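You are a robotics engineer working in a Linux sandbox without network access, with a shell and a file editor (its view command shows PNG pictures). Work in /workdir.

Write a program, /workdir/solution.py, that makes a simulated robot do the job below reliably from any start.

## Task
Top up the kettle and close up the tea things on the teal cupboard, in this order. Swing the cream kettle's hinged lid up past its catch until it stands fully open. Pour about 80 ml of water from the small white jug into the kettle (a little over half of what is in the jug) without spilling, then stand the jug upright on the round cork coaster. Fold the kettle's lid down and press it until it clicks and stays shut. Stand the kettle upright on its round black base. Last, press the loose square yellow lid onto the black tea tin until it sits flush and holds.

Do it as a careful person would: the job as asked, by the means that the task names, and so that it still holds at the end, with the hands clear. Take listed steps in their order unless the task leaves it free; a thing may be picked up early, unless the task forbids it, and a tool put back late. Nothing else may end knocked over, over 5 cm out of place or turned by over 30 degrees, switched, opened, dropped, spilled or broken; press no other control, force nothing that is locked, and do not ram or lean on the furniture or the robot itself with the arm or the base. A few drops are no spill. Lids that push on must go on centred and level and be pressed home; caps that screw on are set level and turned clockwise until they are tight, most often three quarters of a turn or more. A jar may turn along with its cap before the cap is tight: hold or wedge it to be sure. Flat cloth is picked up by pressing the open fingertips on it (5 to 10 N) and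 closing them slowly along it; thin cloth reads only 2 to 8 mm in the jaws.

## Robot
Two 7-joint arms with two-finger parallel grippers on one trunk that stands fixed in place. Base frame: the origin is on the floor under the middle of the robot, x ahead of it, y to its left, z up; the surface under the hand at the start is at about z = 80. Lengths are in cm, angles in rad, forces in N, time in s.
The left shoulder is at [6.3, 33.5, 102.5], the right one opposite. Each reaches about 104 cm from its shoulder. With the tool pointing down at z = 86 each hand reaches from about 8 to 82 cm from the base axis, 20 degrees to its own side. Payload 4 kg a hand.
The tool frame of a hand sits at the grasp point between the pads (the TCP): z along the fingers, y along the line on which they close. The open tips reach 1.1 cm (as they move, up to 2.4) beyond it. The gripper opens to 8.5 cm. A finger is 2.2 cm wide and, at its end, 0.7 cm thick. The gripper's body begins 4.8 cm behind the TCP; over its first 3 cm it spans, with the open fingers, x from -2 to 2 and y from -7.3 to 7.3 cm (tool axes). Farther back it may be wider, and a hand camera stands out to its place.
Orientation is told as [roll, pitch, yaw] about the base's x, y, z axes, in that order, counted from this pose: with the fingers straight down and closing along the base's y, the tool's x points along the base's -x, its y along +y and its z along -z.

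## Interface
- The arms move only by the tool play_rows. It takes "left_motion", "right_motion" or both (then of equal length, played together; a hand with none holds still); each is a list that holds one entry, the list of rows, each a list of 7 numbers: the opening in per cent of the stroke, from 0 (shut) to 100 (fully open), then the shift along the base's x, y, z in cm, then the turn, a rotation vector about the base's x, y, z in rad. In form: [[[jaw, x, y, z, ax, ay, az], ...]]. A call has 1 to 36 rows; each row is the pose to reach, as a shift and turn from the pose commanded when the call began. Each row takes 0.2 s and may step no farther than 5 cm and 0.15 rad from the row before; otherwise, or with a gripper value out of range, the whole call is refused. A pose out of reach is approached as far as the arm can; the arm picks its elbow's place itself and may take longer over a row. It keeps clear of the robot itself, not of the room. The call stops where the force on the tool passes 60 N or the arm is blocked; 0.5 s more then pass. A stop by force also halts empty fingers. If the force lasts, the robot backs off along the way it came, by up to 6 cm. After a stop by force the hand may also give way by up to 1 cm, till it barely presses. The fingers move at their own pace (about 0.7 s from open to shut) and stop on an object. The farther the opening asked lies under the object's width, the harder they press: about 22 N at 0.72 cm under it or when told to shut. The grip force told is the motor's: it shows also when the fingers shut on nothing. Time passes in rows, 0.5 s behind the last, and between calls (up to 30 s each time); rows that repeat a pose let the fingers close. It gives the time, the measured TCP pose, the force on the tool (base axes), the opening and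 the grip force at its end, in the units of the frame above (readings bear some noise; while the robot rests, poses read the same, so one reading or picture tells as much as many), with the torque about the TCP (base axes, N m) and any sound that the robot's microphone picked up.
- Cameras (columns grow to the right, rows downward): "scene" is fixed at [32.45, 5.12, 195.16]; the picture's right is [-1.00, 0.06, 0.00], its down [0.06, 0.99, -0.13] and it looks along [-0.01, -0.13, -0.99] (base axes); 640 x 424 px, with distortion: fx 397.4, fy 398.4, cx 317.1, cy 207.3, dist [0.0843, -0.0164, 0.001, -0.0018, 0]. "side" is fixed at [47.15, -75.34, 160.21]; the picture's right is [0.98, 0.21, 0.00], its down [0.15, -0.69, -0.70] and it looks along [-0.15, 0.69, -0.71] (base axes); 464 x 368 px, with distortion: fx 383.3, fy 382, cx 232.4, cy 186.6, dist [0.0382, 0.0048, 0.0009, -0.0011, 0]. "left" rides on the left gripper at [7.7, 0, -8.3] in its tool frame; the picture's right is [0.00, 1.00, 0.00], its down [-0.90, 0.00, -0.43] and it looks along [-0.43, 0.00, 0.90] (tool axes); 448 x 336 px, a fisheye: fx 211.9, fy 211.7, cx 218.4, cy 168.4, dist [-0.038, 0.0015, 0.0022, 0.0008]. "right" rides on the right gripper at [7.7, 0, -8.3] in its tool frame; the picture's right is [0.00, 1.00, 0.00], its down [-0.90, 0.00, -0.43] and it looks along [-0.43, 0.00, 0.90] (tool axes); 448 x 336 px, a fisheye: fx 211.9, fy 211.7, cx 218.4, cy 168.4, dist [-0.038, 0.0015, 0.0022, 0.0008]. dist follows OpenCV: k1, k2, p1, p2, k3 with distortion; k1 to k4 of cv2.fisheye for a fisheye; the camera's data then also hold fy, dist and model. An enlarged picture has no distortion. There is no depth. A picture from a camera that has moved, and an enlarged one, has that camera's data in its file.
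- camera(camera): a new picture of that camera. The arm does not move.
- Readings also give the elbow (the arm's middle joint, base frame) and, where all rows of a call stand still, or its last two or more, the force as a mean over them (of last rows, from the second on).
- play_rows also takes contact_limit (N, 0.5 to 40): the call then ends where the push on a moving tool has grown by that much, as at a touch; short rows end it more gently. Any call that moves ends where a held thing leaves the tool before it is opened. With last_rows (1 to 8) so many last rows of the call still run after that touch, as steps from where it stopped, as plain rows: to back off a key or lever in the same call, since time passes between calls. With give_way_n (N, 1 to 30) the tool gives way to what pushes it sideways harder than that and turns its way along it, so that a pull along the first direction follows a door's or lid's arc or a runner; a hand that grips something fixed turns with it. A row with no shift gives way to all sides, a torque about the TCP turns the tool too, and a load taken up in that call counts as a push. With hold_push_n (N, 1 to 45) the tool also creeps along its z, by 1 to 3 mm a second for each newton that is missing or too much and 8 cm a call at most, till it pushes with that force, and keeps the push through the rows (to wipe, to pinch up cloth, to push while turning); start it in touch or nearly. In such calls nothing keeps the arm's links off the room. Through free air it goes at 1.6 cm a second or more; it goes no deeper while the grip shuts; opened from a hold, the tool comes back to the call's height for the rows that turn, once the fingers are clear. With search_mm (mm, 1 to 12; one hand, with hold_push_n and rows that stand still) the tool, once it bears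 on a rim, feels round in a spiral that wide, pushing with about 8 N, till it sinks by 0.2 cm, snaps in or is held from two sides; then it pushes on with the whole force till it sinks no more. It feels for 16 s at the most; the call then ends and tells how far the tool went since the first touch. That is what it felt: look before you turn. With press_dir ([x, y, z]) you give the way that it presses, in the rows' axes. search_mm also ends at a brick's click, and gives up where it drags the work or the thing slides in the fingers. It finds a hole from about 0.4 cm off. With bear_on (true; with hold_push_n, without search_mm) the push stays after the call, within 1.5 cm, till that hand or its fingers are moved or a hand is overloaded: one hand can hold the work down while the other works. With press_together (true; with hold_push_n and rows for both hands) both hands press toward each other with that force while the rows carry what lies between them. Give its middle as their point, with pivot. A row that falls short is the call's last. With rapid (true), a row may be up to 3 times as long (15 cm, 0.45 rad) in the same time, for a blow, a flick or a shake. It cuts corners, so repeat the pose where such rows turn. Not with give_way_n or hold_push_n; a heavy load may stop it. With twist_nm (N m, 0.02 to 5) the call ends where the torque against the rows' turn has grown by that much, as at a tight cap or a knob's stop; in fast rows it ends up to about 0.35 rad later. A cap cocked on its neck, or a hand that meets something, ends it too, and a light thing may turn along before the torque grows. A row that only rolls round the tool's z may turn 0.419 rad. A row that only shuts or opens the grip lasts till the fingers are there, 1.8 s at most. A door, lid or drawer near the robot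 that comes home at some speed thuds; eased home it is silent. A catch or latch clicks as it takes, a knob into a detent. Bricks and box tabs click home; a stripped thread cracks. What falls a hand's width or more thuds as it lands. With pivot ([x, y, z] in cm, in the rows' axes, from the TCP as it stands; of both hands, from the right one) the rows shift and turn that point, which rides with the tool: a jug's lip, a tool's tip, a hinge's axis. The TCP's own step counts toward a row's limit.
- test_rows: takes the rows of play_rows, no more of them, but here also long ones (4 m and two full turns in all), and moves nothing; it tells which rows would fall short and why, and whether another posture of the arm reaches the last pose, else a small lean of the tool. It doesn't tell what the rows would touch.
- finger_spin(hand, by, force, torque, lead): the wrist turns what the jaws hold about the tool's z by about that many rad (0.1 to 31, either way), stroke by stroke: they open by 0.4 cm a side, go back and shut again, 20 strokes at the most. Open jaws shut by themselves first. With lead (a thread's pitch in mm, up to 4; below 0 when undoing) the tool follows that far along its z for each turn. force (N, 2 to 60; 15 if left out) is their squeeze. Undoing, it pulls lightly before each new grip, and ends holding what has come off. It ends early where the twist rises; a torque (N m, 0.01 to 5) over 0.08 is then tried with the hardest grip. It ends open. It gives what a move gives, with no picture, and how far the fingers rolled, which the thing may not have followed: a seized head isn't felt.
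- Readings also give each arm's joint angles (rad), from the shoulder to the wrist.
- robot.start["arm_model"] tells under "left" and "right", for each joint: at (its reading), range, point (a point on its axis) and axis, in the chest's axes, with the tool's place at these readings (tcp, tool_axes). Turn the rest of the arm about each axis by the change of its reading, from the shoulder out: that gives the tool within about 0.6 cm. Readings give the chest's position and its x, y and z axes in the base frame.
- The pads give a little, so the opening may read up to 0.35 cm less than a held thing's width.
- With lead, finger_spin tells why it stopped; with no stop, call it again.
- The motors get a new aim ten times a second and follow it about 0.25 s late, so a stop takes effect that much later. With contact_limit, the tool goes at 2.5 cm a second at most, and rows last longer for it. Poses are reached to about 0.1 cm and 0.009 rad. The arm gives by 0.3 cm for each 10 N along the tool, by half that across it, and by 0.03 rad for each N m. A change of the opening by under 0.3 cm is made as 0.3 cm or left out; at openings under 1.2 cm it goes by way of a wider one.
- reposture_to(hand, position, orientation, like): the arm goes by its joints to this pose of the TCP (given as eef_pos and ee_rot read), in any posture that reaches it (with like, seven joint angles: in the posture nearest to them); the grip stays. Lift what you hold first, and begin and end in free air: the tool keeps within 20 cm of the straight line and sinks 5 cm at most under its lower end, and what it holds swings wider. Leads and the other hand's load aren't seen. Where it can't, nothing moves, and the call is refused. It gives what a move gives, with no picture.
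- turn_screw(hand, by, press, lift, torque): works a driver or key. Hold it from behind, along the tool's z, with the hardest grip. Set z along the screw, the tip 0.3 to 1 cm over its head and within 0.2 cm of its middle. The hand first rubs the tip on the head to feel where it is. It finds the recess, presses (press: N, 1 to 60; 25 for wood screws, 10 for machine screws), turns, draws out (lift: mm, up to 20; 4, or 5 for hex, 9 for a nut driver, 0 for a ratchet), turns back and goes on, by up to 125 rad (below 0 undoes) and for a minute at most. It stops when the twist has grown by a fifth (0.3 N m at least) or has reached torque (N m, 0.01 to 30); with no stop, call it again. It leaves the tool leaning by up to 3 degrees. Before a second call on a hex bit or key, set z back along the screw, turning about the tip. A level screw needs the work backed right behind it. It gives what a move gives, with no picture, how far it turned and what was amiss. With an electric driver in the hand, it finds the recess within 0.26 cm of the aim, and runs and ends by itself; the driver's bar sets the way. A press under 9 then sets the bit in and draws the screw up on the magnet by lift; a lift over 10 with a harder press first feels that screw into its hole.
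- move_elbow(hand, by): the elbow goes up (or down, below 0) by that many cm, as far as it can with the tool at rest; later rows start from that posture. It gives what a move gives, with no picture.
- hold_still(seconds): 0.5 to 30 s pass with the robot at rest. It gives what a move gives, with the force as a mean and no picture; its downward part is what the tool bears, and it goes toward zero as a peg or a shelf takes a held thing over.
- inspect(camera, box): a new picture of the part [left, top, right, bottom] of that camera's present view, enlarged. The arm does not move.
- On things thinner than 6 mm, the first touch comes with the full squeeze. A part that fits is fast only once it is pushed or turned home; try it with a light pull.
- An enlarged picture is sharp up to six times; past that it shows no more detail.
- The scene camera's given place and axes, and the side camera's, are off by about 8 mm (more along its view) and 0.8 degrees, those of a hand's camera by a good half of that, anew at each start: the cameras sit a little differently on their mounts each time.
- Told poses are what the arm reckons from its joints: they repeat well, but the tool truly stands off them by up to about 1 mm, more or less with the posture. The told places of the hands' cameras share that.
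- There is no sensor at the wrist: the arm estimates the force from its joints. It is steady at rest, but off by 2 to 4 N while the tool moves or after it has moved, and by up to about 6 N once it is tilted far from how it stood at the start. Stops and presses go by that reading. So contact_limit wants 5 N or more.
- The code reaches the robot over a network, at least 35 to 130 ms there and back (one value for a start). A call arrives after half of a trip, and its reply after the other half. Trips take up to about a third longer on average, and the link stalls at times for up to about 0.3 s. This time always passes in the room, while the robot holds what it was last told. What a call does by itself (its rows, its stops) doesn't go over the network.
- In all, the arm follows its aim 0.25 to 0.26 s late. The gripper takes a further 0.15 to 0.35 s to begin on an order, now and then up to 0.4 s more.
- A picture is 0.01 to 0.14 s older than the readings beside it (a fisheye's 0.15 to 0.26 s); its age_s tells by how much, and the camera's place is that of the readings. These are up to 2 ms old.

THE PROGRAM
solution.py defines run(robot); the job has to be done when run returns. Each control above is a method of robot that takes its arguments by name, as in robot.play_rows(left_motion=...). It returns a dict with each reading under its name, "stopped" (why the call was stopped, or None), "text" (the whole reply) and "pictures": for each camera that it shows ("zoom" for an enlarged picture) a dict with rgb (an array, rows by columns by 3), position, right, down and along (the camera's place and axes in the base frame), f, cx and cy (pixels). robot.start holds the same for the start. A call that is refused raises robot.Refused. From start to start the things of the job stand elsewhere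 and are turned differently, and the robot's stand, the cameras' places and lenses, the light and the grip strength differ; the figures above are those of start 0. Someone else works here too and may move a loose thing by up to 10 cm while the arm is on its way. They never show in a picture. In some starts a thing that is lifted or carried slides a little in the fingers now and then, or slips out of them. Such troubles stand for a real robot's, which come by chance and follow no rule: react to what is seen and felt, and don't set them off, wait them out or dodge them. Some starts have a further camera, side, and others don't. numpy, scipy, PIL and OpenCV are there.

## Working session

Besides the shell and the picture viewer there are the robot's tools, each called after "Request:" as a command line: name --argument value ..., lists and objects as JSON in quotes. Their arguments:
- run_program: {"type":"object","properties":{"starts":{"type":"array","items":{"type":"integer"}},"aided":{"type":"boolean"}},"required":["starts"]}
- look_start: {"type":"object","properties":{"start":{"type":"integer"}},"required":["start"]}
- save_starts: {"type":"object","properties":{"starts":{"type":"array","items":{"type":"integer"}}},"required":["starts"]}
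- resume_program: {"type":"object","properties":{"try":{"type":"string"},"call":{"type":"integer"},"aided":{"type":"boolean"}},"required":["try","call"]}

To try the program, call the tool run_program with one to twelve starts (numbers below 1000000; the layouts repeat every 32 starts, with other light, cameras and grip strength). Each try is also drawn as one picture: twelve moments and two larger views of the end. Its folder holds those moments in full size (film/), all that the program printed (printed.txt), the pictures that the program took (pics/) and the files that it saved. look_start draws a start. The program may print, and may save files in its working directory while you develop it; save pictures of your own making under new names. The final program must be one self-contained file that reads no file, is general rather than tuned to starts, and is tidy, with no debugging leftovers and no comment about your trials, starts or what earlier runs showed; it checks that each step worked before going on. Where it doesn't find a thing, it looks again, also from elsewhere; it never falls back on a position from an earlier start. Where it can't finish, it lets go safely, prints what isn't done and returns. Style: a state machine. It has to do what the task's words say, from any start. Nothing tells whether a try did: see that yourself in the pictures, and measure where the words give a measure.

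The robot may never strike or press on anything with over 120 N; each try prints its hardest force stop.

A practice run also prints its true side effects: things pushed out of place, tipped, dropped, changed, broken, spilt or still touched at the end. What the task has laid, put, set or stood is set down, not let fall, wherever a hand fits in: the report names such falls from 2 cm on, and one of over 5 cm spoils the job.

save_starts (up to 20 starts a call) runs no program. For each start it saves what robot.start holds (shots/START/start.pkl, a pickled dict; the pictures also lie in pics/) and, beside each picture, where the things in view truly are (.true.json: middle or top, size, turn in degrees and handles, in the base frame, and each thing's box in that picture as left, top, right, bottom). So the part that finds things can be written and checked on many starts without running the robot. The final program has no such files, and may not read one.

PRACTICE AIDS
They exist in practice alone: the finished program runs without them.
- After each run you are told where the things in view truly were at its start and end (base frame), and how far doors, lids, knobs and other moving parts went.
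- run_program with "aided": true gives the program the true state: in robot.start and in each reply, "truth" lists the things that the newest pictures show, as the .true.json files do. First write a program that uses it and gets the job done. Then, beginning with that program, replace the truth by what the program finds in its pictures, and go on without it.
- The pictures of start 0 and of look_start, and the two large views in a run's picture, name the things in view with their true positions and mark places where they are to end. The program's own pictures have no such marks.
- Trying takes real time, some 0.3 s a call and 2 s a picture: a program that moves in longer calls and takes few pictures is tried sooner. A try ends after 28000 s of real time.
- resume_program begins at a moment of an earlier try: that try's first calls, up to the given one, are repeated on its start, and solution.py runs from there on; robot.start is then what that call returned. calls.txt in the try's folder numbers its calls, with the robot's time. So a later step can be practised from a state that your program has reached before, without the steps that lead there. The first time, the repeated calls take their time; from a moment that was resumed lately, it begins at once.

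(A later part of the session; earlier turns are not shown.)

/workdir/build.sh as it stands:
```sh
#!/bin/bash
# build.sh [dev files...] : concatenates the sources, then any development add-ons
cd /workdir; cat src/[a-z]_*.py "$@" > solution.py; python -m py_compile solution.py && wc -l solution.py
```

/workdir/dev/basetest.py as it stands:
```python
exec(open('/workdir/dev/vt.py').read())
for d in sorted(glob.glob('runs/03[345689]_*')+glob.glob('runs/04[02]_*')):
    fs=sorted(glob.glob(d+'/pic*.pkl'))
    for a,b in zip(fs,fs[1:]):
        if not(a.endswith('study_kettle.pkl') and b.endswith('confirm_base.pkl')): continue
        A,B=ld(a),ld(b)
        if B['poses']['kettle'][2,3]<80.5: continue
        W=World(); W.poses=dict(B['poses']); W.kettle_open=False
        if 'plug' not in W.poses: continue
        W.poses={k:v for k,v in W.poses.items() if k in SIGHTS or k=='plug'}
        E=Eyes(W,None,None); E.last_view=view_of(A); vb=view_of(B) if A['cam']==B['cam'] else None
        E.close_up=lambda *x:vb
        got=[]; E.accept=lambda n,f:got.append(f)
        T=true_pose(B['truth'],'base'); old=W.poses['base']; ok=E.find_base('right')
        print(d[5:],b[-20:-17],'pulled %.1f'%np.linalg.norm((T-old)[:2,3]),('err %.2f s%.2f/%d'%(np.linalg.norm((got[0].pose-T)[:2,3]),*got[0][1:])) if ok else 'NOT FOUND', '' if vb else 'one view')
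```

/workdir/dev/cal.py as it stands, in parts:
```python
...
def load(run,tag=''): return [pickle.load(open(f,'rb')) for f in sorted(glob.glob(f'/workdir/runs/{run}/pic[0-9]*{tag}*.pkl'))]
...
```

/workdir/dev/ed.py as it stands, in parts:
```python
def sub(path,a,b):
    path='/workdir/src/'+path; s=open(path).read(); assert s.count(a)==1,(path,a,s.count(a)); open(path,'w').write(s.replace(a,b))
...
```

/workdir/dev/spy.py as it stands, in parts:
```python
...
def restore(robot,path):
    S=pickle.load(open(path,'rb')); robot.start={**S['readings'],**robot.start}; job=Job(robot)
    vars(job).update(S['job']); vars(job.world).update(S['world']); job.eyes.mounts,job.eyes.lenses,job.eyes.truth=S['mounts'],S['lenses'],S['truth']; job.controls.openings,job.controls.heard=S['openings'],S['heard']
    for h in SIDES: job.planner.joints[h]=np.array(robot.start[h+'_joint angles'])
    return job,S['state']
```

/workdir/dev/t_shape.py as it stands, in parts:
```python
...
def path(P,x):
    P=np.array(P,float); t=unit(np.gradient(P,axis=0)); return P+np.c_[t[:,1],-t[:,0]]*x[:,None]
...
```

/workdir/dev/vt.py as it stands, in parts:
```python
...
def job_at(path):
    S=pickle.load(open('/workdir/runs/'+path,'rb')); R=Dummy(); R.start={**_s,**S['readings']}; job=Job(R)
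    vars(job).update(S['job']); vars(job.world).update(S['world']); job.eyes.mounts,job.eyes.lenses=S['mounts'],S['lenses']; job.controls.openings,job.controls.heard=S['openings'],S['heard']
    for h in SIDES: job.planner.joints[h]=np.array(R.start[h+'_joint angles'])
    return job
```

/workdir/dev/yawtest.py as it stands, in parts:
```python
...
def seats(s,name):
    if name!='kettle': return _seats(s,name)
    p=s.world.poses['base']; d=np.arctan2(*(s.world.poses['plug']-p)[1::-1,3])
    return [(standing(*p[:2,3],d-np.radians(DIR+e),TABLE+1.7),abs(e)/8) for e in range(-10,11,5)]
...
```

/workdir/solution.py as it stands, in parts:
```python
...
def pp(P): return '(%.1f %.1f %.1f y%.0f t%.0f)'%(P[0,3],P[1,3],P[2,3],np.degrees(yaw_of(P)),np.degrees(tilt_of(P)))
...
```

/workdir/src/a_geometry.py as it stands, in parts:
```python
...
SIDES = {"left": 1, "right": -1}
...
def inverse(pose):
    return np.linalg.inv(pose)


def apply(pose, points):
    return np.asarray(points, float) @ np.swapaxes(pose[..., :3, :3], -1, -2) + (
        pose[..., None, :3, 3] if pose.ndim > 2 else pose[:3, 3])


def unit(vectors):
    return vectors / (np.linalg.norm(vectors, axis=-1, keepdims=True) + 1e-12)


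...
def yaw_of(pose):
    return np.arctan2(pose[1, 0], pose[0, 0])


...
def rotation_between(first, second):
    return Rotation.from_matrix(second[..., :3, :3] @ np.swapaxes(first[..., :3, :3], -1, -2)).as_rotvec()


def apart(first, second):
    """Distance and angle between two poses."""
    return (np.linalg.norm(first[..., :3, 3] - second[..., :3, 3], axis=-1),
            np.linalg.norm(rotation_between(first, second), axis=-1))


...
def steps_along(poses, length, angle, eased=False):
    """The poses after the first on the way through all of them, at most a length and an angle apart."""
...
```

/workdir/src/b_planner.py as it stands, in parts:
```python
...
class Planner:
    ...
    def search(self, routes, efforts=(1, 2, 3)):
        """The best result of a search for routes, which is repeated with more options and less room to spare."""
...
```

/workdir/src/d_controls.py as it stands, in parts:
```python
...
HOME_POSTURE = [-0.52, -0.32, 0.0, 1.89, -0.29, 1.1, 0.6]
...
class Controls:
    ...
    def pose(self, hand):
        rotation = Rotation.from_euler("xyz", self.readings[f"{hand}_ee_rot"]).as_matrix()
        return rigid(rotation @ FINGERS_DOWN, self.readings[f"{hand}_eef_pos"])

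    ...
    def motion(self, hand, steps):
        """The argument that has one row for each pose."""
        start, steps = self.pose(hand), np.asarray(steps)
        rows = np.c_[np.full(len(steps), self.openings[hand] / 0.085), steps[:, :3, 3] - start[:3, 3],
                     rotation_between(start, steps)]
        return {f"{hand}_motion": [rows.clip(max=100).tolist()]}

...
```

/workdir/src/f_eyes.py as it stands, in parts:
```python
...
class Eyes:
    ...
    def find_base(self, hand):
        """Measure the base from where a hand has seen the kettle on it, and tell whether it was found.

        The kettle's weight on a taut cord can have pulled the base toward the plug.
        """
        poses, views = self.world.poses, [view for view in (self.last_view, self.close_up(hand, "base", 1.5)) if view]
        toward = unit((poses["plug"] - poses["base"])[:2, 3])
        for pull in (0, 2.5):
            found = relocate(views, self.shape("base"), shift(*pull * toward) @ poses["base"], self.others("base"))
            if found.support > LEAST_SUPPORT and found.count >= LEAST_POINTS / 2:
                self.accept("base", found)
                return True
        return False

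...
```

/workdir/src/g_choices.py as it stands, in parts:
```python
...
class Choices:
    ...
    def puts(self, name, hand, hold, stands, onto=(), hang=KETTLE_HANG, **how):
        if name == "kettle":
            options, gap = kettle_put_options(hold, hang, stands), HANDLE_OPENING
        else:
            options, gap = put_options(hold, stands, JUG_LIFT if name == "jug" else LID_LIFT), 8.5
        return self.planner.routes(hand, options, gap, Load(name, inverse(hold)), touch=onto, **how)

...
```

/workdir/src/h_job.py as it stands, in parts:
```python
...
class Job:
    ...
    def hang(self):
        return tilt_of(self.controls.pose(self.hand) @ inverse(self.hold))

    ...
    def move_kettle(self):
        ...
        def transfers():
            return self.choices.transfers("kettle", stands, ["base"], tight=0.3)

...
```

```bash
cd /workdir; cp keep_051.py solution.py; cat dev/regress.py; cat dev/ed.py; cat > dev/x10.py <<'E'
exec(open('/workdir/dev/vt.py').read())
seen={}
for d in sorted(glob.glob('runs/03[2-9]_*')+glob.glob('runs/04[0-6]_*')):
    n=int(d.split('start')[1])
    for f in sorted(glob.glob(d+'/state*.pkl')):
        try: S=pickle.load(open(f,'rb'))
        except Exception: continue
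        P=S['world']['poses']
        if S['state']=='move_kettle' and 'plug' in P and P['kettle'][2,3]<80.5: seen[n%32]=(f,P)
for k,(f,P) in sorted(seen.items()):
    v=(P['plug']-P['base'])[:2,3]; print(k,f,'plug dist %.1f dir %.0f'%(np.hypot(*v),np.degrees(np.arctan2(v[1],v[0]))),'kettle',pp(P['kettle']))
E
python dev/x10.py
```

```text
exec(open('/workdir/dev/vt.py').read())
want=sys.argv[1].split(','); seen=set()
for d in sorted(glob.glob('runs/03[5689]_*')+glob.glob('runs/04[02]_*'))[::-1]:
    lay=int(d.split('start')[1])%32
    for f in sorted(glob.glob(d+'/state*.pkl')):
        st=pickle.load(open(f,'rb'))['state']
        if st not in want or (lay,st) in seen: continue
        job=job_at(f[5:]); P,C,W=job.planner,job.choices,job.world; W.wall-=.25
        if st=='set_lid' and d.startswith('runs/040'): continue
        seen.add((lay,st))
        for h in SIDES: P.joints[h]=np.array(HOME_POSTURE)
        t=time.time(); out='NONE'
        for e in (1,2,3):
            if st=='set_lid':
                r=P.search(lambda:C.transfers('lid',C.seats('lid'),['tin'],tight=.2),[e])
                if r: out='e%d cost %.1f %s room %.2f tin %.1f y%.0f'%(e,r[0].cost+r[1].cost,r[0].hand[0],P.hand_room(np.array(r[1].poses),8.5,None,['tin'],['lid']).min(),W.wall-W.poses['tin'][0,3],np.degrees(yaw_of(W.poses['tin']))%90)
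            if st=='press_lid':
                r=P.search(lambda:C.either_hand(press_options(apply(W.poses['lid'],(0,0,1.8))),0,touch=['lid','tin'],tight=.2),[e])
                if r: out='e%d cost %.1f'%(e,r.cost)
            if st=='take_jug':
                r=P.search(lambda:C.pouring_take(tight=.4),[e])
                if r: out='e%d cost %.1f'%(e,r.cost)
            if st=='close_lid':
                r=P.search(lambda:C.swings(False,tight=.3),[e])
                if r: out='e%d cost %.1f'%(e,r.cost)
            if st=='move_kettle':
                r=P.search(lambda:C.transfers('kettle',C.seats('kettle'),['base'],tight=.3),[e])
                if r: out='e%d cost %.1f'%(e,r[0].cost+r[1].cost)
            if r: break
        print(lay,st,out,flush=True)
def sub(path,a,b):
    path='/workdir/src/'+path; s=open(path).read(); assert s.count(a)==1,(path,a,s.count(a)); open(path,'w').write(s.replace(a,b))
def between(path,a,b,new):
    path='/workdir/src/'+path; s=open(path).read(); i=s.index(a); j=s.index(b,i) if b else len(s); open(path,'w').write(s[:i]+new+s[j:])
0 runs/040_start128/state240.pkl plug dist 15.4 dir -39 kettle (38.2 -13.1 80.0 y177 t0)
1 runs/040_start129/state214.pkl plug dist 28.3 dir -16 kettle (46.4 -11.4 80.0 y-90 t0)
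2 runs/040_start130/state223.pkl plug dist 11.0 dir -18 kettle (52.6 -11.9 80.0 y-91 t0)
3 runs/039_start99/state099.pkl plug dist 15.6 dir -52 kettle (50.6 -10.9 80.0 y-90 t0)
4 runs/040_start132/state204.pkl plug dist 20.2 dir -41 kettle (52.5 -15.1 80.0 y-3 t0)
5 runs/042_start165/state118.pkl plug dist 32.8 dir -13 kettle (52.5 -11.7 80.0 y-91 t0)
6 runs/040_start134/state209.pkl plug dist 28.2 dir -30 kettle (34.6 -11.9 80.0 y-135 t0)
7 runs/035_start103/state109.pkl plug dist 20.0 dir -42 kettle (58.6 -4.6 80.0 y26 t0)
8 runs/039_start104/state108.pkl plug dist 14.9 dir -30 kettle (54.5 -17.1 80.0 y-56 t0)
9 runs/042_start169/state183.pkl plug dist 11.8 dir -24 kettle (51.7 -11.9 80.0 y-90 t0)
10 runs/039_start106/state103.pkl plug dist 20.3 dir -36 kettle (52.9 -17.4 80.0 y28 t0)
11 runs/035_start107/state118.pkl plug dist 24.8 dir -26 kettle (34.4 -5.6 80.0 y-90 t0)
12 runs/032_start76/state106.pkl plug dist 19.3 dir -43 kettle (61.0 -5.2 80.0 y2 t0)
13 runs/036_start109/state122.pkl plug dist 19.4 dir -36 kettle (46.4 -5.8 80.0 y-135 t0)
14 runs/038_start110/state097.pkl plug dist 22.9 dir -8 kettle (45.8 -14.2 80.0 y-90 t0)
15 runs/036_start111/state103.pkl plug dist 30.6 dir -17 kettle (34.9 -9.5 80.0 y-21 t0)
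16 runs/039_start112/state104.pkl plug dist 18.8 dir -36 kettle (40.0 -7.7 80.0 y-96 t0)
17 runs/036_start113/state109.pkl plug dist 14.3 dir -33 kettle (51.5 -3.5 80.0 y-2 t0)
18 runs/039_start114/state126.pkl plug dist 14.9 dir -30 kettle (59.1 -14.3 80.0 y95 t0)
19 runs/036_start115/state119.pkl plug dist 29.1 dir -19 kettle (52.3 -11.8 80.0 y-90 t0)
20 runs/036_start116/state141.pkl plug dist 18.9 dir -35 kettle (52.8 -1.4 80.0 y94 t0)
21 runs/036_start117/state104.pkl plug dist 13.8 dir -18 kettle (53.6 -7.4 80.0 y28 t0)
22 runs/036_start118/state123.pkl plug dist 19.5 dir -36 kettle (52.2 -0.1 80.0 y-45 t0)
23 runs/038_start119/state106.pkl plug dist 32.8 dir -23 kettle (45.8 -15.0 80.0 y1 t0)
24 runs/038_start120/state139.pkl plug dist 17.5 dir -21 kettle (49.0 -6.9 80.0 y27 t0)
25 runs/039_start121/state110.pkl plug dist 19.4 dir -36 kettle (53.8 -8.5 80.0 y2 t0)
26 runs/038_start122/state105.pkl plug dist 30.3 dir -33 kettle (45.9 -10.0 80.0 y1 t0)
27 runs/038_start123/state160.pkl plug dist 19.8 dir -36 kettle (48.3 -3.0 80.0 y-173 t0)
28 runs/038_start124/state105.pkl plug dist 22.4 dir -15 kettle (51.2 -24.1 80.0 y13 t0)
29 runs/038_start125/state118.pkl plug dist 16.7 dir -18 kettle (51.6 -11.7 80.0 y-136 t0)
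30 runs/038_start126/state117.pkl plug dist 27.8 dir -21 kettle (34.5 -10.1 80.0 y-44 t0)
31 runs/038_start127/state107.pkl plug dist 14.6 dir -35 kettle (54.1 -7.2 80.0 y-7 t0)
```

```bash
cd /workdir; grep -n "def job_at" -A14 dev/vt.py; cat > dev/x11.py <<'E'
exec(open('/workdir/dev/vt.py').read())
from multiprocessing import Pool
seen={}
for d in sorted(glob.glob('runs/03[2-9]_*')+glob.glob('runs/04[0-6]_*')):
    n=int(d.split('start')[1]); first=True
    for f in sorted(glob.glob(d+'/state*.pkl')):
        try: S=pickle.load(open(f,'rb'))
        except Exception: continue
        P=S['world']['poses']
        if S['state']=='move_kettle' and 'plug' in P and P['kettle'][2,3]<80.5 and first: seen[n%32]=f; first=False
TABLES={'old':((-180,-110,-60,30,70,110,180),(2,2,6,6,0,0,2)),'new':((-180,-140,30,60,110,180),(3,7,7,0,0,3))}
def one(k):
    out='%2d'%k
    for name,tab in TABLES.items():
        job=job_at(seen[k][5:]); P,C,W=job.planner,job.choices,job.world
        for h in SIDES: P.joints[h]=np.array(HOME_POSTURE)
        st=[s for s,_ in C.seats('kettle')]
        cords=np.degrees([np.arctan2(*apply(inverse(s),W.poses['plug'][:3,3])[1::-1]) for s in st])
        stands=list(zip(st,np.interp(cords,*tab)))
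        r=P.search(lambda:C.transfers('kettle',stands,['base'],tight=.3))
        if r:
            s=r[1].detail[0]; out+='  | %s %s cost %4.1f yaw %4.0f dir %4.0f'%(name,r[0].hand[0],r[0].cost+r[1].cost,np.degrees(yaw_of(s)),np.degrees(np.arctan2(*apply(inverse(s),W.poses['plug'][:3,3])[1::-1])))
        else: out+='  | %s none'%name
    return out+'  from '+pp(W.poses['kettle'])
with Pool(4) as p:
    for o in p.imap(one,sorted(seen)): print(o,flush=True)
E
nproc; time OMP_NUM_THREADS=1 OPENBLAS_NUM_THREADS=1 timeout 550 python dev/x11.py
```

```text
42:def job_at(path):
43-    S=pickle.load(open('/workdir/runs/'+path,'rb')); R=Dummy(); R.start={**_s,**S['readings']}; job=Job(R)
44-    vars(job).update(S['job']); vars(job.world).update(S['world']); job.eyes.mounts,job.eyes.lenses=S['mounts'],S['lenses']; job.controls.openings,job.controls.heard=S['openings'],S['heard']
45-    for h in SIDES: job.planner.joints[h]=np.array(R.start[h+'_joint angles'])
46-    return job
2
 0  | old r cost  4.8 yaw -113 dir   74  | new r cost  3.1 yaw  -98 dir   59  from (46.9 -10.6 80.0 y173 t0)
 1  | old r cost  0.8 yaw -104 dir   88  | new r cost  0.8 yaw -104 dir   88  from (47.8 -15.6 80.0 y-82 t0)
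 2  | old r cost  4.5 yaw -108 dir   88  | new r cost  4.5 yaw -108 dir   88  from (47.0 -6.7 80.0 y-92 t0)
 3  | old r cost  5.9 yaw -102 dir   50  | new r cost  5.3 yaw -102 dir   50  from (50.6 -10.9 80.0 y-90 t0)
 4  | old r cost  3.7 yaw -105 dir   62  | new r cost  2.5 yaw -105 dir   62  from (44.7 -13.0 80.0 y17 t0)
 5  | old r cost  1.4 yaw -105 dir   92  | new r cost  1.4 yaw -105 dir   92  from (52.5 -11.7 80.0 y-91 t0)
 6  | old r cost  2.4 yaw -110 dir   81  | new r cost  2.3 yaw  -95 dir   66  from (34.6 -11.9 80.0 y-135 t0)
 7  | old r cost  7.8 yaw   77 dir -119  | new r cost  7.2 yaw -103 dir   61  from (58.6 -4.6 80.0 y26 t0)
 8  | old r cost  2.1 yaw -105 dir   74  | new r cost  1.5 yaw  -90 dir   59  from (54.5 -17.1 80.0 y-56 t0)
 9  | old r cost  3.6 yaw -105 dir   81  | new r cost  3.6 yaw -105 dir   81  from (51.7 -11.9 80.0 y-90 t0)
10  | old r cost  5.8 yaw -105 dir   69  | new r cost  5.7 yaw -105 dir   69  from (52.9 -17.4 80.0 y28 t0)
11  | old r cost  1.3 yaw  -96 dir   70  | new r cost  1.3 yaw  -96 dir   70  from (34.4 -5.6 80.0 y-90 t0)
12  | old r cost  6.4 yaw   69 dir -112  | new r cost 10.0 yaw  -81 dir   38  from (61.0 -5.2 80.0 y2 t0)
13  | old r cost  1.5 yaw -114 dir   78  | new r cost  1.5 yaw  -99 dir   63  from (46.4 -5.8 80.0 y-135 t0)
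14  | old r cost  0.8 yaw -102 dir   93  | new r cost  0.8 yaw -102 dir   93  from (45.8 -14.2 80.0 y-90 t0)
15  | old r cost  1.0 yaw  -93 dir   76  | new r cost  0.9 yaw  -78 dir   61  from (34.9 -9.5 80.0 y-21 t0)
16  | old r cost  1.3 yaw -108 dir   72  | new r cost  1.3 yaw -108 dir   72  from (40.0 -7.7 80.0 y-96 t0)
17  | old r cost  4.1 yaw  -94 dir   61  | new r cost  2.7 yaw  -94 dir   61  from (51.5 -3.5 80.0 y-2 t0)
18  | old r cost  4.1 yaw -103 dir   73  | new r cost  4.0 yaw  -88 dir   58  from (59.1 -14.3 80.0 y95 t0)
19  | old r cost  1.3 yaw -102 dir   83  | new r cost  1.3 yaw  -87 dir   68  from (52.3 -11.8 80.0 y-90 t0)
20  | old r cost  4.2 yaw   87 dir -122  | new r cost  5.3 yaw  -93 dir   58  from (52.8 -1.4 80.0 y94 t0)
21  | old r cost  8.8 yaw   84 dir -102  | new r cost  9.0 yaw  -81 dir   63  from (53.6 -7.4 80.0 y28 t0)
22  | old r cost  2.7 yaw -108 dir   72  | new r cost  2.7 yaw -108 dir   72  from (52.2 -0.1 80.0 y-45 t0)
23  | old r cost  1.6 yaw -101 dir   78  | new r cost  1.6 yaw  -86 dir   63  from (45.8 -15.0 80.0 y1 t0)
24  | old r cost  2.3 yaw  -90 dir   69  | new r cost  2.1 yaw  -90 dir   69  from (49.0 -6.9 80.0 y27 t0)
25  | old r cost  5.0 yaw -102 dir   66  | new r cost  4.5 yaw -102 dir   66  from (53.8 -8.5 80.0 y2 t0)
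26  | old r cost  2.3 yaw -105 dir   72  | new r cost  2.3 yaw -105 dir   72  from (45.9 -10.0 80.0 y1 t0)
27  | old r cost  3.3 yaw -126 dir   90  | new r cost  3.3 yaw -126 dir   90  from (45.6 -3.4 80.0 y-175 t0)
28  | old r cost  4.5 yaw -114 dir   99  | new r cost  4.5 yaw -114 dir   99  from (51.2 -24.1 80.0 y13 t0)
29  | old r cost  1.3 yaw -102 dir   84  | new r cost  1.3 yaw -102 dir   84  from (51.6 -11.7 80.0 y-136 t0)
30  | old r cost  0.9 yaw  -93 dir   72  | new r cost  0.9 yaw  -93 dir   72  from (34.5 -10.1 80.0 y-44 t0)
31  | old r cost  5.5 yaw  -88 dir   53  | new r cost  4.6 yaw  -88 dir   53  from (54.1 -7.2 80.0 y-7 t0)
real	1m24.175s
user	2m39.377s
sys	0m2.992s
```

```bash
cd /workdir; grep -v '^     ~' runs/052_start114/log.txt | head -60; grep '~' runs/052_start114/log.txt | cut -c1-200 | head -50
```

```text
survey call 0 t0
   008 r study_kettle (59.5 -14.1 80.0 y97 t0) s0.93/85 err [ 0.09 -0.05  0.  ] y1 true tilt 0
move_kettle call 25 t59
   009 r study_base (60.0 -39.0 80.0 y36 t0) s0.88/48 err [0.08 0.03 0.  ] y0 true tilt 1
   010 r correction_kettle (59.5 -14.2 80.0 y96 t0) s0.63/100 err [ 0.12 -0.14  0.  ] y0 true tilt 0
  TROUBLE the thing slipped out of the fingers
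recover call 35 t81
survey call 40 t94
move_kettle call 52 t108
   015 r study_base (60.0 -38.9 80.0 y150 t0) s0.82/48 err [0.08 0.05 0.  ] y0 true tilt 1
   016 r correction_kettle (59.7 -15.6 80.0 y98 t0) s0.65/104 err [0.01 0.1  0.  ] y1 true tilt 0
   018 r held_kettle (59.5 -12.6 87.4 y98 t30) moved 0.8/3 gap 2.35 s0.73/72+0.74/71+0.81/73 err [ 0.01 -0.06  0.19] y0 true tilt 31
  TROUBLE found no way to set the kettle down
recover call 64 t153
survey call 73 t189
move_kettle call 85 t204
   023 r study_base (60.0 -39.0 80.0 y138 t0) s0.88/48 err [0.07 0.03 0.  ] y0 true tilt 1
   024 r correction_kettle (59.9 -16.1 80.0 y98 t0) s0.78/109 err [ 0.04 -0.19  0.  ] y-0 true tilt 0
   026 r held_kettle (59.4 -12.8 87.3 y98 t31) moved 0.5/2 gap 2.35 s0.75/72+0.75/71+0.70/80 err [-0.01 -0.1  -0.15] y0 true tilt 31
  TROUBLE found no way to set the kettle down
recover call 97 t249
survey call 107 t289
move_kettle call 119 t303
   031 r study_base (60.0 -39.0 80.0 y36 t0) s0.88/48 err [ 0.1  -0.01  0.  ] y0 true tilt 1
   032 r correction_kettle (59.8 -16.0 80.0 y98 t0) s0.80/110 err [ 0.02 -0.14  0.  ] y1 true tilt 0
   034 r held_kettle (59.6 -12.9 87.0 y98 t31) moved 0.8/2 gap 2.35 s0.74/74+0.73/73+0.77/81 err [ 0.11 -0.03 -0.27] y1 true tilt 31
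  TROUBLE found no way to set the kettle down
recover call 131 t346
survey call 140 t385
   039 r study_kettle (59.8 -16.1 80.0 y98 t0) s0.77/135 err [-0.04 -0.11  0.  ] y1 true tilt 0
   040 r other (60.1 -39.0 80.0 y36 t0) s0.83/52 err [ 0.2  -0.04  0.  ] y0 true tilt 1
     ~ 35 stopped in row 9 (right hand): the held thing left the tool; the commanded pose is now the measured one
```

View /workdir/runs/052_start114/film.png

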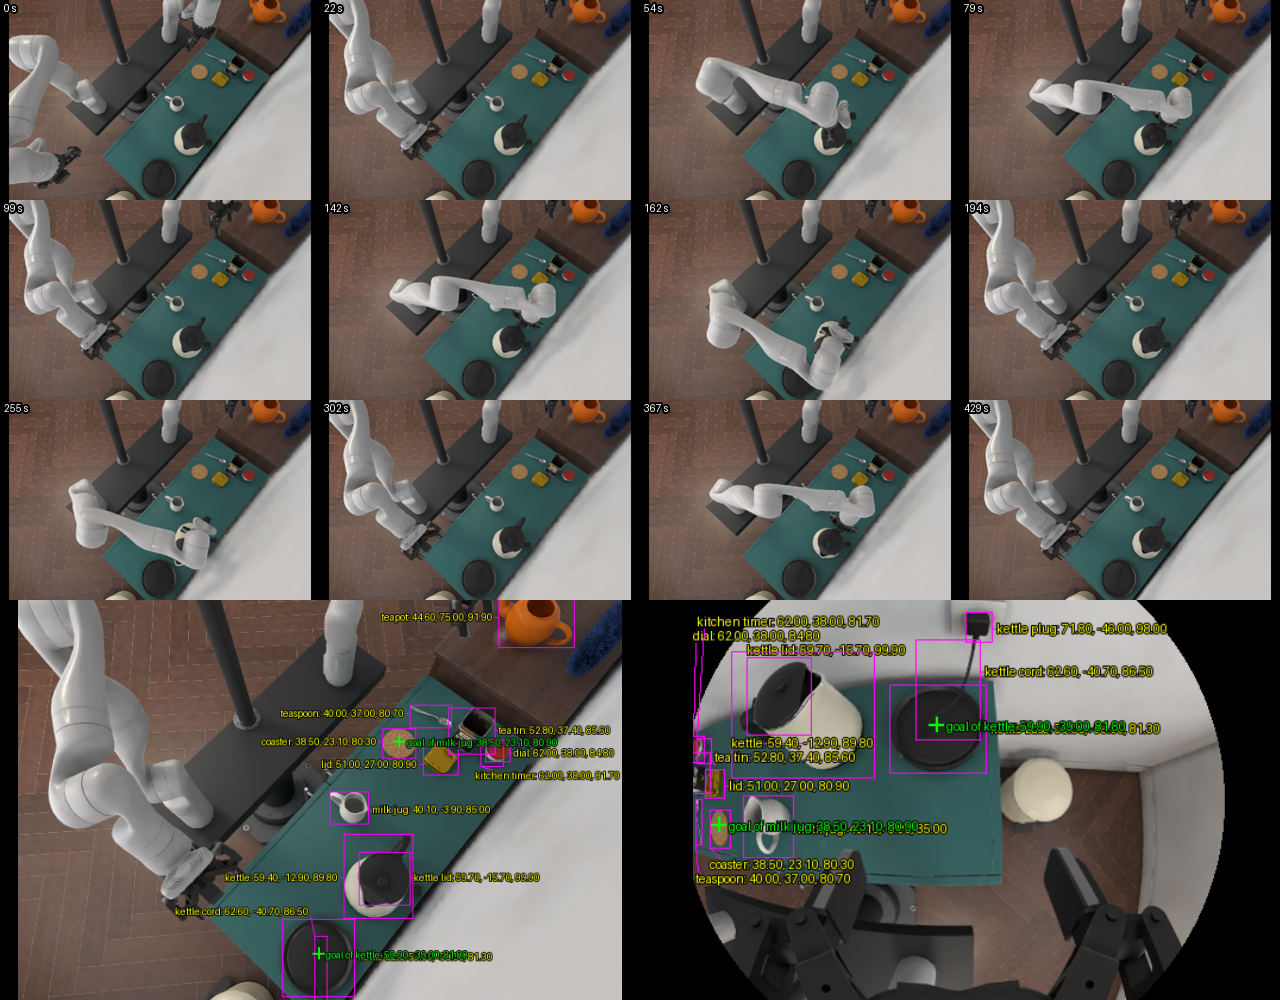

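```bash
cd /workdir; sed -n 52,70p runs/052_start114/calls.txt | cut -c1-220; grep -c test_rows runs/052_start114/calls.txt; awk '{print $1,$2,$3,$4,$5,$6}' runs/052_start114/calls.txt | sed -n 60,110p | tr '\n' ';' | cut -c1-2500; echo; grep -n test_rows runs/051_start210/calls.txt | cut -c1-60 | tr '\n' ';'
```

```text
52 108.6 s camera
53 132.1 s play_rows
54 132.2 s inspect
55 134.9 s play_rows
56 136.1 s play_rows
57 141.7 s play_rows
58 141.8 s inspect
59 143.3 s play_rows
60 146.6 s play_rows
61 148.8 s play_rows
62 153.1 s play_rows
63 153.2 s inspect
64 153.7 s inspect
65 154.1 s test_rows
66 154.2 s test_rows
67 154.4 s test_rows
68 154.5 s test_rows
69 154.6 s test_rows
70 154.7 s test_rows
93
60 146.6 s play_rows  ;61 148.8 s play_rows  ;62 153.1 s play_rows  ;63 153.2 s inspect  ;64 153.7 s inspect  ;65 154.1 s test_rows  ;66 154.2 s test_rows  ;67 154.4 s test_rows  ;68 154.5 s test_rows  ;69 154.6 s test_rows  ;70 154.7 s test_rows  ;71 155.0 s test_rows  ;72 155.1 s test_rows  ;73 155.2 s test_rows  ;74 155.3 s test_rows  ;75 155.5 s test_rows  ;76 155.6 s test_rows  ;77 155.9 s test_rows  ;78 156.0 s test_rows  ;79 156.2 s test_rows  ;80 156.3 s test_rows  ;81 156.4 s test_rows  ;82 156.5 s test_rows  ;83 156.8 s test_rows  ;84 156.9 s test_rows  ;85 157.1 s test_rows  ;86 157.2 s test_rows  ;87 157.3 s test_rows  ;88 157.4 s test_rows  ;89 157.8 s test_rows  ;90 157.9 s test_rows  ;91 158.0 s test_rows  ;92 158.1 s test_rows  ;93 158.3 s test_rows  ;94 158.4 s test_rows  ;95 161.7 s play_rows  ;96 162.5 s test_rows  ;97 164.5 s play_rows  ;98 166.1 s play_rows  ;99 173.1 s play_rows  ;100 177.9 s play_rows  ;101 180.7 s play_rows  ;102 182.9 s play_rows  ;103 187.6 s play_rows  ;104 189.4 s play_rows  ;105 190.6 s play_rows  ;106 191.8 s play_rows  ;107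 194.0 s play_rows  ;108 194.1 s camera  ;109 196.4 s play_rows  ;110 197.6 s play_rows  ;

37:37 94.2 s test_rows;50:50 122.2 s test_rows;74:74 174.9 s test_rows;83:83 204.5 s test_rows;106:106 259.3 s test_rows;119:119 282.1 s test_rows;144:144 335.1 s test_rows;145:145 335.2 s test_rows;260:260 605.4 s test_rows;265:265 620.8 s test_rows;306:306 721.5 s test_rows;336:336 787.3 s test_rows;353:353 815.0 s test_rows;387:387 888.9 s test_rows;403:403 912.9 s test_rows;438:438 988.3 s test_rows;450:450 1007.3 s test_rows;
```

```bash
cd /workdir; ls runs/052_start114 | grep state | tr '\n' ' '; cat > dev/r_test.py <<'E'

DIR=80
def can_follow(s,route):
    m=s.motion(route.hand,[*route.way,*route.poses[1:]])
    try: t=s.robot.test_rows(**m)['text']
    except s.robot.Refused as r: t='REFUSED '+str(r)
    print('yaw %.0f cost %.1f way %d'%(np.degrees(yaw_of(route.detail[0])),route.cost,len(route.way)),'end joints',route.joints); print(np.array(list(m.values())[0][0])[:6,1:]); print(t[:700])
    dense=steps_along([s.pose(route.hand),*route.way],6,.3)
    if len(dense)<=36:
        try: t=s.robot.test_rows(**s.motion(route.hand,dense))['text']
        except s.robot.Refused as r: t='REFUSED '+str(r)
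        print('DENSE',len(dense),t[:500])
    return False
def run(robot):
    job,state=restore(robot,'/workdir/runs/052_start114/state052.pkl'); job.visits['move_kettle']=2
    def put(stands,onto):
        print('joints',job.planner.joints['right'],job.planner.arms['right'].limits.T)
        for r in job.choices.puts(job.held,job.hand,job.hold,stands,onto,job.hang(),tight=.2)[:3]: can_follow(job.controls,r)
    job.put=put
    job.move_kettle()
E
./build.sh dev/spy.py dev/yawtest.py dev/r_test.py
```

```text
state000.pkl state025.pkl state035.pkl state040.pkl state052.pkl state064.pkl state073.pkl state085.pkl state097.pkl state107.pkl state119.pkl state131.pkl state140.pkl 1922 solution.py
```

Request:
resume_program --try "052_start114" --call 52 --aided true

```text
start 114: the program crashed; ended at 109 s after 0 calls; force stops 0; side effects: none; picture: runs/053_start114/film.png
truly, at the start (base frame, cm): kettle lid middle [59.3, -13.8, 99.9], turned to -0.0 degrees (shut 0.0, open 82.0); milk jug middle [40.1, -3.9, 85.0], turned -169.0 degrees; kettle middle [59.0, -11.0, 89.8], turned 96.0 degrees; coaster middle [38.5, 23.1, 80.3], turned 150.0 degrees; electric kettle base top [59.9, -39.0, 81.8], turned 142.0 degrees; tea tin middle [52.8, 37.4, 85.6], turned 3.0 degrees; lid middle [51.0, 27.0, 80.9], turned 0.0 degrees
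truly, at the end (base frame, cm): kettle lid middle [59.6, -15.3, 99.9], turned to -0.0 degrees (shut 0.0, open 82.0); milk jug middle [40.1, -3.9, 85.0], turned -169.0 degrees; kettle middle [59.3, -12.6, 89.8], turned 97.0 degrees; coaster middle [38.5, 23.1, 80.3], turned 150.0 degrees; electric kettle base top [59.9, -39.0, 81.8], turned 142.0 degrees; tea tin middle [52.8, 37.4, 85.6], turned 3.0 degrees; teaspoon middle [40.0, 37.0, 80.7], turned 10.0 degrees; kettle plug middle [71.8, -46.0, 98.0], turned -90.0 degrees; kettle cord middle [62.6, -40.7, 86.5]; dial middle [62.0, 38.0, 84.8], turned to 0.0 degrees (shut 0.0, open 355.0); lid middle [51.0, 27.0, 80.9], turned 0.0 degrees; kettle base middle [59.9, -39.0, 81.3], turned 52.0 degrees; teapot middle [44.6, 75.0, 91.9], turned 0.0 degrees; kitchen timer middle [62.0, 38.0, 81.7], turned -90.0 degrees
truly, parts that move: kettle lid turns from 0 (shut) to 82 (open) degrees: -0 at the start, -0 to -0 on the way, -0 at the end; dial turns from 0 (shut) to 355 (open) degrees: 0 at the start, 0 to 0 on the way, 0 at the end; kettle switch turns from 0 (shut) to 14 (open) degrees: -0 at the start, -0 to -0 on the way, 0 at the end
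Traceback (most recent call last):
  File "solution.py", line 1922, in run
    job.move_kettle()
    ~~~~~~~~~~~~~~~^^
  File "solution.py", line 1865, in w
    pickle.dump(dict(state=n,job={k:v for k,v in vars(s).items() if k not in STATES+['world','planner','controls','choices','eyes']},world=vars(s.world),mounts=s.eyes.mounts,lenses=s.eyes.lenses,openings=s.controls.openings,heard=s.controls.heard,readings={k:v for k,v in s.controls.readings.items() if k!='pictures'},truth=s.eyes.truth),open('state%03d.pkl'%s.eyes.calls,'wb'))
    ~~~~~~~~~~~^^^^^^^^^^^^^^^^^^^^^^^^^^^^^^^^^^^^^^^^^^^^^^^^^^^^^^^^^^^^^^^^^^^^^^^^^^^^^^^^^^^^^^^^^^^^^^^^^^^^^^^^^^^^^^^^^^^^^^^^^^^^^^^^^^^^^^^^^^^^^^^^^^^^^^^^^^^^^^^^^^^^^^^^^^^^^^^^^^^^^^^^^^^^^^^^^^^^^^^^^^^^^^^^^^^^^^^^^^^^^^^^^^^^^^^^^^^^^^^^^^^^^^^^^^^^^^^^^^^^^^^^^^^^^^^^^^^^^^^^^^^^^^^^^^^^^^^^^^^^^^^^^^^^^^^^^^^^^^^^^^^^^^^^^^^^^^^^^^^^^^^^^^^^^^^^^^^^^^^^^^^
AttributeError: Can't get local object 'run.<locals>.put'
```

```bash
cd /workdir; sed -i 's/    job.put=put/    Job.put=lambda s,*a:put(*a)/' dev/r_test.py; ./build.sh dev/spy.py dev/yawtest.py dev/r_test.py
```

```text
1922 solution.py
```

Request:
resume_program --try "052_start114" --call 52 --aided true

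```text
start 114: the program ran to its end; ended at 135 s after 18 calls; force stops 0; side effects: electric kettle is still touched; picture: runs/054_start114/film.png
truly, at the start (base frame, cm): kettle lid middle [59.3, -13.8, 99.9], turned to -0.0 degrees (shut 0.0, open 82.0); milk jug middle [40.1, -3.9, 85.0], turned -169.0 degrees; kettle middle [59.0, -11.0, 89.8], turned 96.0 degrees; coaster middle [38.5, 23.1, 80.3], turned 150.0 degrees; electric kettle base top [59.9, -39.0, 81.8], turned 142.0 degrees; tea tin middle [52.8, 37.4, 85.6], turned 3.0 degrees; lid middle [51.0, 27.0, 80.9], turned 0.0 degrees
truly, at the end (base frame, cm): kettle lid middle [60.4, -22.2, 104.5], turned to -0.0 degrees (shut 0.0, open 82.0); milk jug middle [40.1, -3.9, 85.0], turned -169.0 degrees; kettle middle [59.5, -14.9, 97.1], turned 97.0 degrees; coaster middle [38.5, 23.1, 80.3], turned 150.0 degrees; electric kettle base top [59.9, -39.0, 81.8], turned 142.0 degrees; tea tin middle [52.8, 37.4, 85.6], turned 3.0 degrees; kettle switch middle [68.3, -7.9, 91.5], turned to -0.0 degrees (shut 0.0, open 14.0); kettle cord middle [62.6, -40.7, 86.5]; kettle plug middle [71.8, -46.0, 98.0], turned -90.0 degrees; kettle base middle [59.9, -39.0, 81.3], turned 52.0 degrees; teaspoon middle [40.0, 37.0, 80.7], turned 10.0 degrees; dial middle [62.0, 38.0, 84.8], turned to 0.0 degrees (shut 0.0, open 355.0); lid middle [51.0, 27.0, 80.9], turned 0.0 degrees; teapot middle [44.6, 75.0, 91.9], turned 0.0 degrees; kitchen timer middle [62.0, 38.0, 81.7], turned -90.0 degrees
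truly, parts that move: kettle lid turns from 0 (shut) to 82 (open) degrees: -0 at the start, -0 to -0 on the way, -0 at the end; dial turns from 0 (shut) to 355 (open) degrees: 0 at the start, 0 to 0 on the way, 0 at the end; kettle switch turns from 0 (shut) to 14 (open) degrees: 0 at the start, 0 to 0 on the way, -0 at the end
joints [-0.19  0.73 -0.82  0.95  0.2   1.53  1.24] [[-3.05 -2.2  -3.05  0.03 -3.05 -2.04 -3.05]
 [ 3.05  2.2   3.05  2.53  3.05  2.04  3.05]]
yaw -97 cost 2.6 way 3 end joints [-0.47  0.64 -0.21  0.98 -0.05  1.56 -1.41]
[[ -0.06   0.05   2.92   0.    -0.     0.  ]
 [ -5.07 -15.2    4.09  -0.    -0.01  -1.83]
 [  0.8  -21.15   0.3    0.02   0.     2.88]
 [  0.8  -21.15  -1.5    0.02   0.     2.88]
 [  0.54 -23.15  -1.95   0.02  -0.12   2.88]
 [  0.28 -25.11  -2.58   0.02  -0.25   2.87]]
right hand would fall short: row 3, 4, 5, 6, 7, 8, 9, 10, 11 (row 3: joint 6 at its end (1 is at the shoulder); short by 3.9 cm and 1.99 rad; another posture of the arm reaches the last pose)
DENSE 12 right hand would fall short: row 12 (row 12: joint 6 at its end (1 is at the shoulder); short by 0.6 cm and 2.077 rad; another posture of the arm reaches the last pose)
yaw -112 cost 4.7 way 2 end joints [-0.39  0.53 -0.02  1.16 -0.17  1.45 -1.57]
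[[  0.74 -10.64   2.72  -0.    -0.01  -1.61]
 [  1.54 -21.34   0.3    0.02  -0.     2.62]
 [  1.54 -21.34  -1.5    0.02  -0.     2.62]
 [  0.77 -23.21  -1.95   0.    -0.12   2.62]
 [  0.02 -25.03  -2.58  -0.01  -0.23   2.61]
 [ -0.71 -26.8   -3.37  -0.03  -0.34   2.6 ]]
right hand would fall short: row 2, 3, 4, 5, 6, 7, 8, 9, 10 (row 2: joint 6 at its end (1 is at the shoulder); short by 4.9 cm and 1.885 rad; another posture of the arm reaches the last pose)
DENSE 13 right hand would fall short: row 12, 13 (row 12: joint 6 at its end (1 is at the shoulder); short by 0.5 cm and 2.217 rad; another posture of the arm reaches the last pose)
yaw -107 cost 5.0 way 2 end joints [-0.25  0.57 -0.06  1.09  0.1   1.5  -1.69]
[[ -4.3  -19.87   3.38  -0.01  -0.01  -2.61]
 [  1.3  -21.26   0.3    0.02  -0.     2.71]
 [  1.3  -21.26  -1.5    0.02  -0.     2.71]
 [  0.69 -23.18  -1.95   0.01  -0.06   2.71]
 [  0.1  -25.06  -2.58   0.01  -0.12   2.7 ]
 [ -0.47 -26.89  -3.37   0.    -0.18   2.7 ]]
right hand would fall short: row 2, 3, 4, 5, 6, 7, 8, 9, 10 (row 2: joint 6 at its end (1 is at the shoulder); short by 2.4 cm and 1.902 rad; another posture of the arm reaches the last pose)
DENSE 12 right hand would fall short: row 11, 12 (row 11: joint 6 at its end (1 is at the shoulder); short by 0.8 cm and 2.199 rad; another posture of the arm reaches the last pose)
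```

```bash
cd /workdir; grep -v '^     ~' runs/039_start114/log.txt | sed -n '/move_kettle/,/set_lid/p'; grep -v '^     ~' runs/039_start99/log.txt | sed -n '/move_kettle/,/set_lid/p'; grep -v '^     ~' runs/039_start104/log.txt | sed -n '/move_kettle/,/set_lid/p'; for d in runs/047_* runs/051_*; do echo $d $(awk '$4=="test_rows"{n++; next} {if(n>1) printf "%d@%s ",n,$1; n=0}' $d/calls.txt); done
```

```text
move_kettle call 126 t300
   034 r study_base (60.0 -39.0 80.0 y17 t0) s0.88/48 err [0.09 0.02 0.  ] y0 true tilt 1
   035 r correction_kettle (59.1 -14.4 80.0 y95 t0) s0.69/101 err [ 0.04 -0.19  0.  ] y0 true tilt 0
   037 r held_kettle (58.8 -11.0 87.5 y95 t32) moved 0.5/1 gap 2.35 s0.77/77+0.80/75 err [-0.   -0.15 -0.06] y-0 true tilt 32
   038 l correction_base (60.0 -39.0 80.0 y17 t0) s0.63/49 err [0.09 0.02 0.  ] y0 true tilt 1
   039 r held_kettle (59.7 -40.0 87.3 y78 t32) moved 0.1/0 gap 2.35 s0.75/76 err [-0.06 -0.25 -0.12] y-0 true tilt 32
check_kettle call 147 t350
   040 r study_kettle (59.8 -40.0 82.5 y73 t1) s0.68/153 err [-0.19 -0.06 -0.08] y0 true tilt 1
   041 r confirm_base (61.6 -41.1 80.0 y17 t0) s1.00/6 err [ 0.2  -0.19  0.  ] y0 true tilt 1
move_kettle call 152 t359
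   042 r correction_kettle (59.8 -40.0 82.6 y73 t1) s0.65/111 err [-0.1  -0.15 -0.03] y0 true tilt 1
   043 r held_kettle (59.8 -39.9 90.2 y73 t37) moved 1.1/3 gap 2.35 s0.71/84 err [-0.09 -0.14 -0.07] y0 true tilt 37
   044 l correction_base (61.6 -41.1 80.0 y17 t0) s0.62/33 err [ 0.1  -0.29  0.  ] y0 true tilt 1
   045 r held_kettle (62.2 -38.8 87.2 y-104 t34) moved 1.1/4 gap 2.35 s0.78/80 err [-0.   -0.19 -0.18] y-1 true tilt 34
check_kettle call 169 t408
   046 r study_kettle (62.9 -39.8 82.6 y-99 t8) s0.74/123 err [ 0.02 -0.14 -0.09] y0 true tilt 8
   047 r confirm_base (63.2 -41.0 80.0 y17 t0) s0.85/13 err [ 0.05 -0.02  0.  ] y0 true tilt 2
set_lid call 175 t418
move_kettle call 99 t252
   027 r study_base (58.3 -33.4 80.0 y138 t0) s0.60/48 err [-0.07  0.2   0.  ] y0 true tilt 2
   028 r correction_kettle (50.6 -11.0 80.0 y-90 t0) s0.84/103 err [-0.01 -0.02 -0.  ] y0 true tilt 0
   030 r held_kettle (50.7 -14.0 87.4 y-90 t30) moved 1.0/3 gap 2.36 s0.75/102+0.81/50 err [-0.02  0.04  0.1 ] y0 true tilt 30
   031 l correction_base (58.3 -33.4 80.0 y138 t0) s0.59/29 err [-0.07  0.2   0.  ] y0 true tilt 2
   033 r held_kettle (58.4 -32.2 87.0 y-101 t30) moved 0.3/1 gap 2.36 s0.91/46+0.85/48 err [-0.12  0.16 -0.03] y0 true tilt 30
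check_kettle call 121 t301
   034 r study_kettle (58.4 -33.6 82.1 y-102 t4) s0.78/157 err [-0.13  0.06 -0.09] y1 true tilt 4
   035 r confirm_base (58.4 -33.5 80.0 y138 t0) s0.72/22 err [-0.17 -0.    0.  ] y0 true tilt 2
set_lid call 127 t310
move_kettle call 108 t259
   029 r study_base (55.1 -43.6 80.0 y30 t0) s0.59/48 err [0.15 0.39 0.  ] y0 true tilt 2
   030 r correction_kettle (54.4 -17.1 80.0 y-55 t0) s0.93/65 err [-0.1   0.16 -0.  ] y1 true tilt 0
   032 r held_kettle (56.2 -19.7 87.3 y-55 t31) moved 0.7/2 gap 2.37 s0.76/74+0.77/31 err [-0.01  0.11 -0.1 ] y-0 true tilt 31
   033 l correction_base (55.1 -43.6 80.0 y30 t0) s0.68/24 err [0.15 0.39 0.  ] y0 true tilt 2
   034 r held_kettle (55.6 -42.0 87.0 y-104 t29) moved 0.8/3 gap 2.37 s0.89/27 err [ 0.06  0.48 -0.32] y1 true tilt 31
check_kettle call 130 t311
   035 r study_kettle (57.7 -43.8 82.4 y-104 t6) s0.66/151 err [ 0.08  0.04 -0.22] y0 true tilt 6
   036 r confirm_base (58.1 -44.5 80.0 y30 t0) s0.80/22 err [ 0.18 -0.15  0.  ] y0 true tilt 2
set_lid call 135 t320
runs/047_start170 4@153
runs/047_start171
runs/047_start172 3@175
runs/047_start173
runs/047_start174
runs/047_start175
runs/047_start176
runs/047_start177
runs/047_start178 3@184
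runs/047_start179
runs/047_start180
runs/047_start181
runs/051_start182
runs/051_start183 5@42
runs/051_start184
runs/051_start185 2@102
runs/051_start186
runs/051_start187
runs/051_start188
runs/051_start189
runs/051_start190
runs/051_start191
runs/051_start200
runs/051_start210 2@146
```

```bash
cd /workdir; python - <<'E'
import sys; sys.path.insert(0,'dev')
from ed import *
sub('a_geometry.py','''def apart(first, second):''','''def unwound(turns):
    """A run of rotation vectors, written so that it goes on past half a turn without a jump."""
    run = [np.zeros(3)]
    for vector in turns:
        run.append(min(vector, vector - 2 * np.pi * unit(vector), key=lambda form: np.linalg.norm(form - run[-1])))
    return np.array(run[1:])


def apart(first, second):''')
sub('d_controls.py','''                     rotation_between(start, steps)]''','''                     unwound(rotation_between(start, steps))]''')
sub('f_eyes.py','for pull in (0, 2.5):','for pull in (0, 2.5, 5):')
E
./build.sh dev/spy.py dev/yawtest.py dev/r_test.py; (timeout 500 python dev/basetest.py > v/basetest.txt 2>&1 &) 
```

```text
1930 solution.py
```

Request:
resume_program --try "052_start114" --call 52 --aided true

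```text
start 114: the program ran to its end; ended at 135 s after 18 calls; force stops 0; side effects: electric kettle is still touched; picture: runs/055_start114/film.png
truly, at the start (base frame, cm): kettle lid middle [59.3, -13.8, 99.9], turned to -0.0 degrees (shut 0.0, open 82.0); milk jug middle [40.1, -3.9, 85.0], turned -169.0 degrees; kettle middle [59.0, -11.0, 89.8], turned 96.0 degrees; coaster middle [38.5, 23.1, 80.3], turned 150.0 degrees; electric kettle base top [59.9, -39.0, 81.8], turned 142.0 degrees; tea tin middle [52.8, 37.4, 85.6], turned 3.0 degrees; lid middle [51.0, 27.0, 80.9], turned 0.0 degrees
truly, at the end (base frame, cm): kettle lid middle [60.5, -22.5, 104.5], turned to -0.0 degrees (shut 0.0, open 82.0); milk jug middle [40.1, -3.9, 85.0], turned -169.0 degrees; kettle middle [59.6, -15.0, 97.3], turned 97.0 degrees; coaster middle [38.5, 23.1, 80.3], turned 150.0 degrees; electric kettle base top [59.9, -39.0, 81.8], turned 142.0 degrees; tea tin middle [52.8, 37.4, 85.6], turned 3.0 degrees; kettle switch middle [68.4, -7.8, 92.1], turned to -0.0 degrees (shut 0.0, open 14.0); kettle cord middle [62.6, -40.7, 86.5]; kettle plug middle [71.8, -46.0, 98.0], turned -90.0 degrees; kettle base middle [59.9, -39.0, 81.3], turned 52.0 degrees; teaspoon middle [40.0, 37.0, 80.7], turned 10.0 degrees; dial middle [62.0, 38.0, 84.8], turned to 0.0 degrees (shut 0.0, open 355.0); lid middle [51.0, 27.0, 80.9], turned 0.0 degrees; teapot middle [44.6, 75.0, 91.9], turned 0.0 degrees; kitchen timer middle [62.0, 38.0, 81.7], turned -90.0 degrees
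truly, parts that move: kettle lid turns from 0 (shut) to 82 (open) degrees: -0 at the start, -0 to -0 on the way, -0 at the end; dial turns from 0 (shut) to 355 (open) degrees: 0 at the start, 0 to 0 on the way, 0 at the end; kettle switch turns from 0 (shut) to 14 (open) degrees: 0 at the start, 0 to 0 on the way, -0 at the end
joints [-0.2   0.72 -0.82  0.96  0.19  1.52  1.25] [[-3.05 -2.2  -3.05  0.03 -3.05 -2.04 -3.05]
 [ 3.05  2.2   3.05  2.53  3.05  2.04  3.05]]
yaw -98 cost 2.6 way 2 end joints [-0.42  0.62 -0.07  1.03 -0.15  1.53 -1.33]
[[ -3.47  -4.47   0.7   -0.     0.    -1.69]
 [  0.64 -20.68  -0.08   0.01  -0.    -3.4 ]
 [  0.64 -20.68  -1.88   0.01  -0.    -3.4 ]
 [  0.36 -22.72  -2.33   0.01   0.15  -3.4 ]
 [  0.1  -24.71  -2.95   0.01   0.3   -3.39]
 [ -0.16 -26.64  -3.76   0.01   0.45  -3.37]]
every row is in reach
DENSE 12 every row is in reach
yaw -113 cost 3.0 way 2 end joints [-0.47  0.52 -0.14  1.2  -0.13  1.41 -1.59]
[[ -4.72 -15.09   3.91   0.     0.    -1.96]
 [  1.45 -20.88  -0.08   0.01  -0.    -3.66]
 [  1.45 -20.88  -1.88   0.01  -0.    -3.66]
 [  0.67 -22.77  -2.33   0.03   0.16  -3.66]
 [ -0.11 -24.62  -2.95   0.06   0.33  -3.64]
 [ -0.85 -26.42  -3.76   0.08   0.49  -3.62]]
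every row is in reach
DENSE 13 every row is in reach
yaw -108 cost 5.0 way 2 end joints [-0.25  0.55 -0.05  1.13  0.08  1.46 -1.67]
[[ -4.34 -19.66   3.18   0.     0.    -2.61]
 [  1.19 -20.79  -0.08   0.01  -0.    -3.57]
 [  1.19 -20.79  -1.88   0.01  -0.    -3.57]
 [  0.57 -22.75  -2.33   0.02   0.08  -3.57]
 [ -0.04 -24.66  -2.95   0.03   0.17  -3.57]
 [ -0.63 -26.51  -3.76   0.04   0.25  -3.56]]
every row is in reach
DENSE 12 every row is in reach
```

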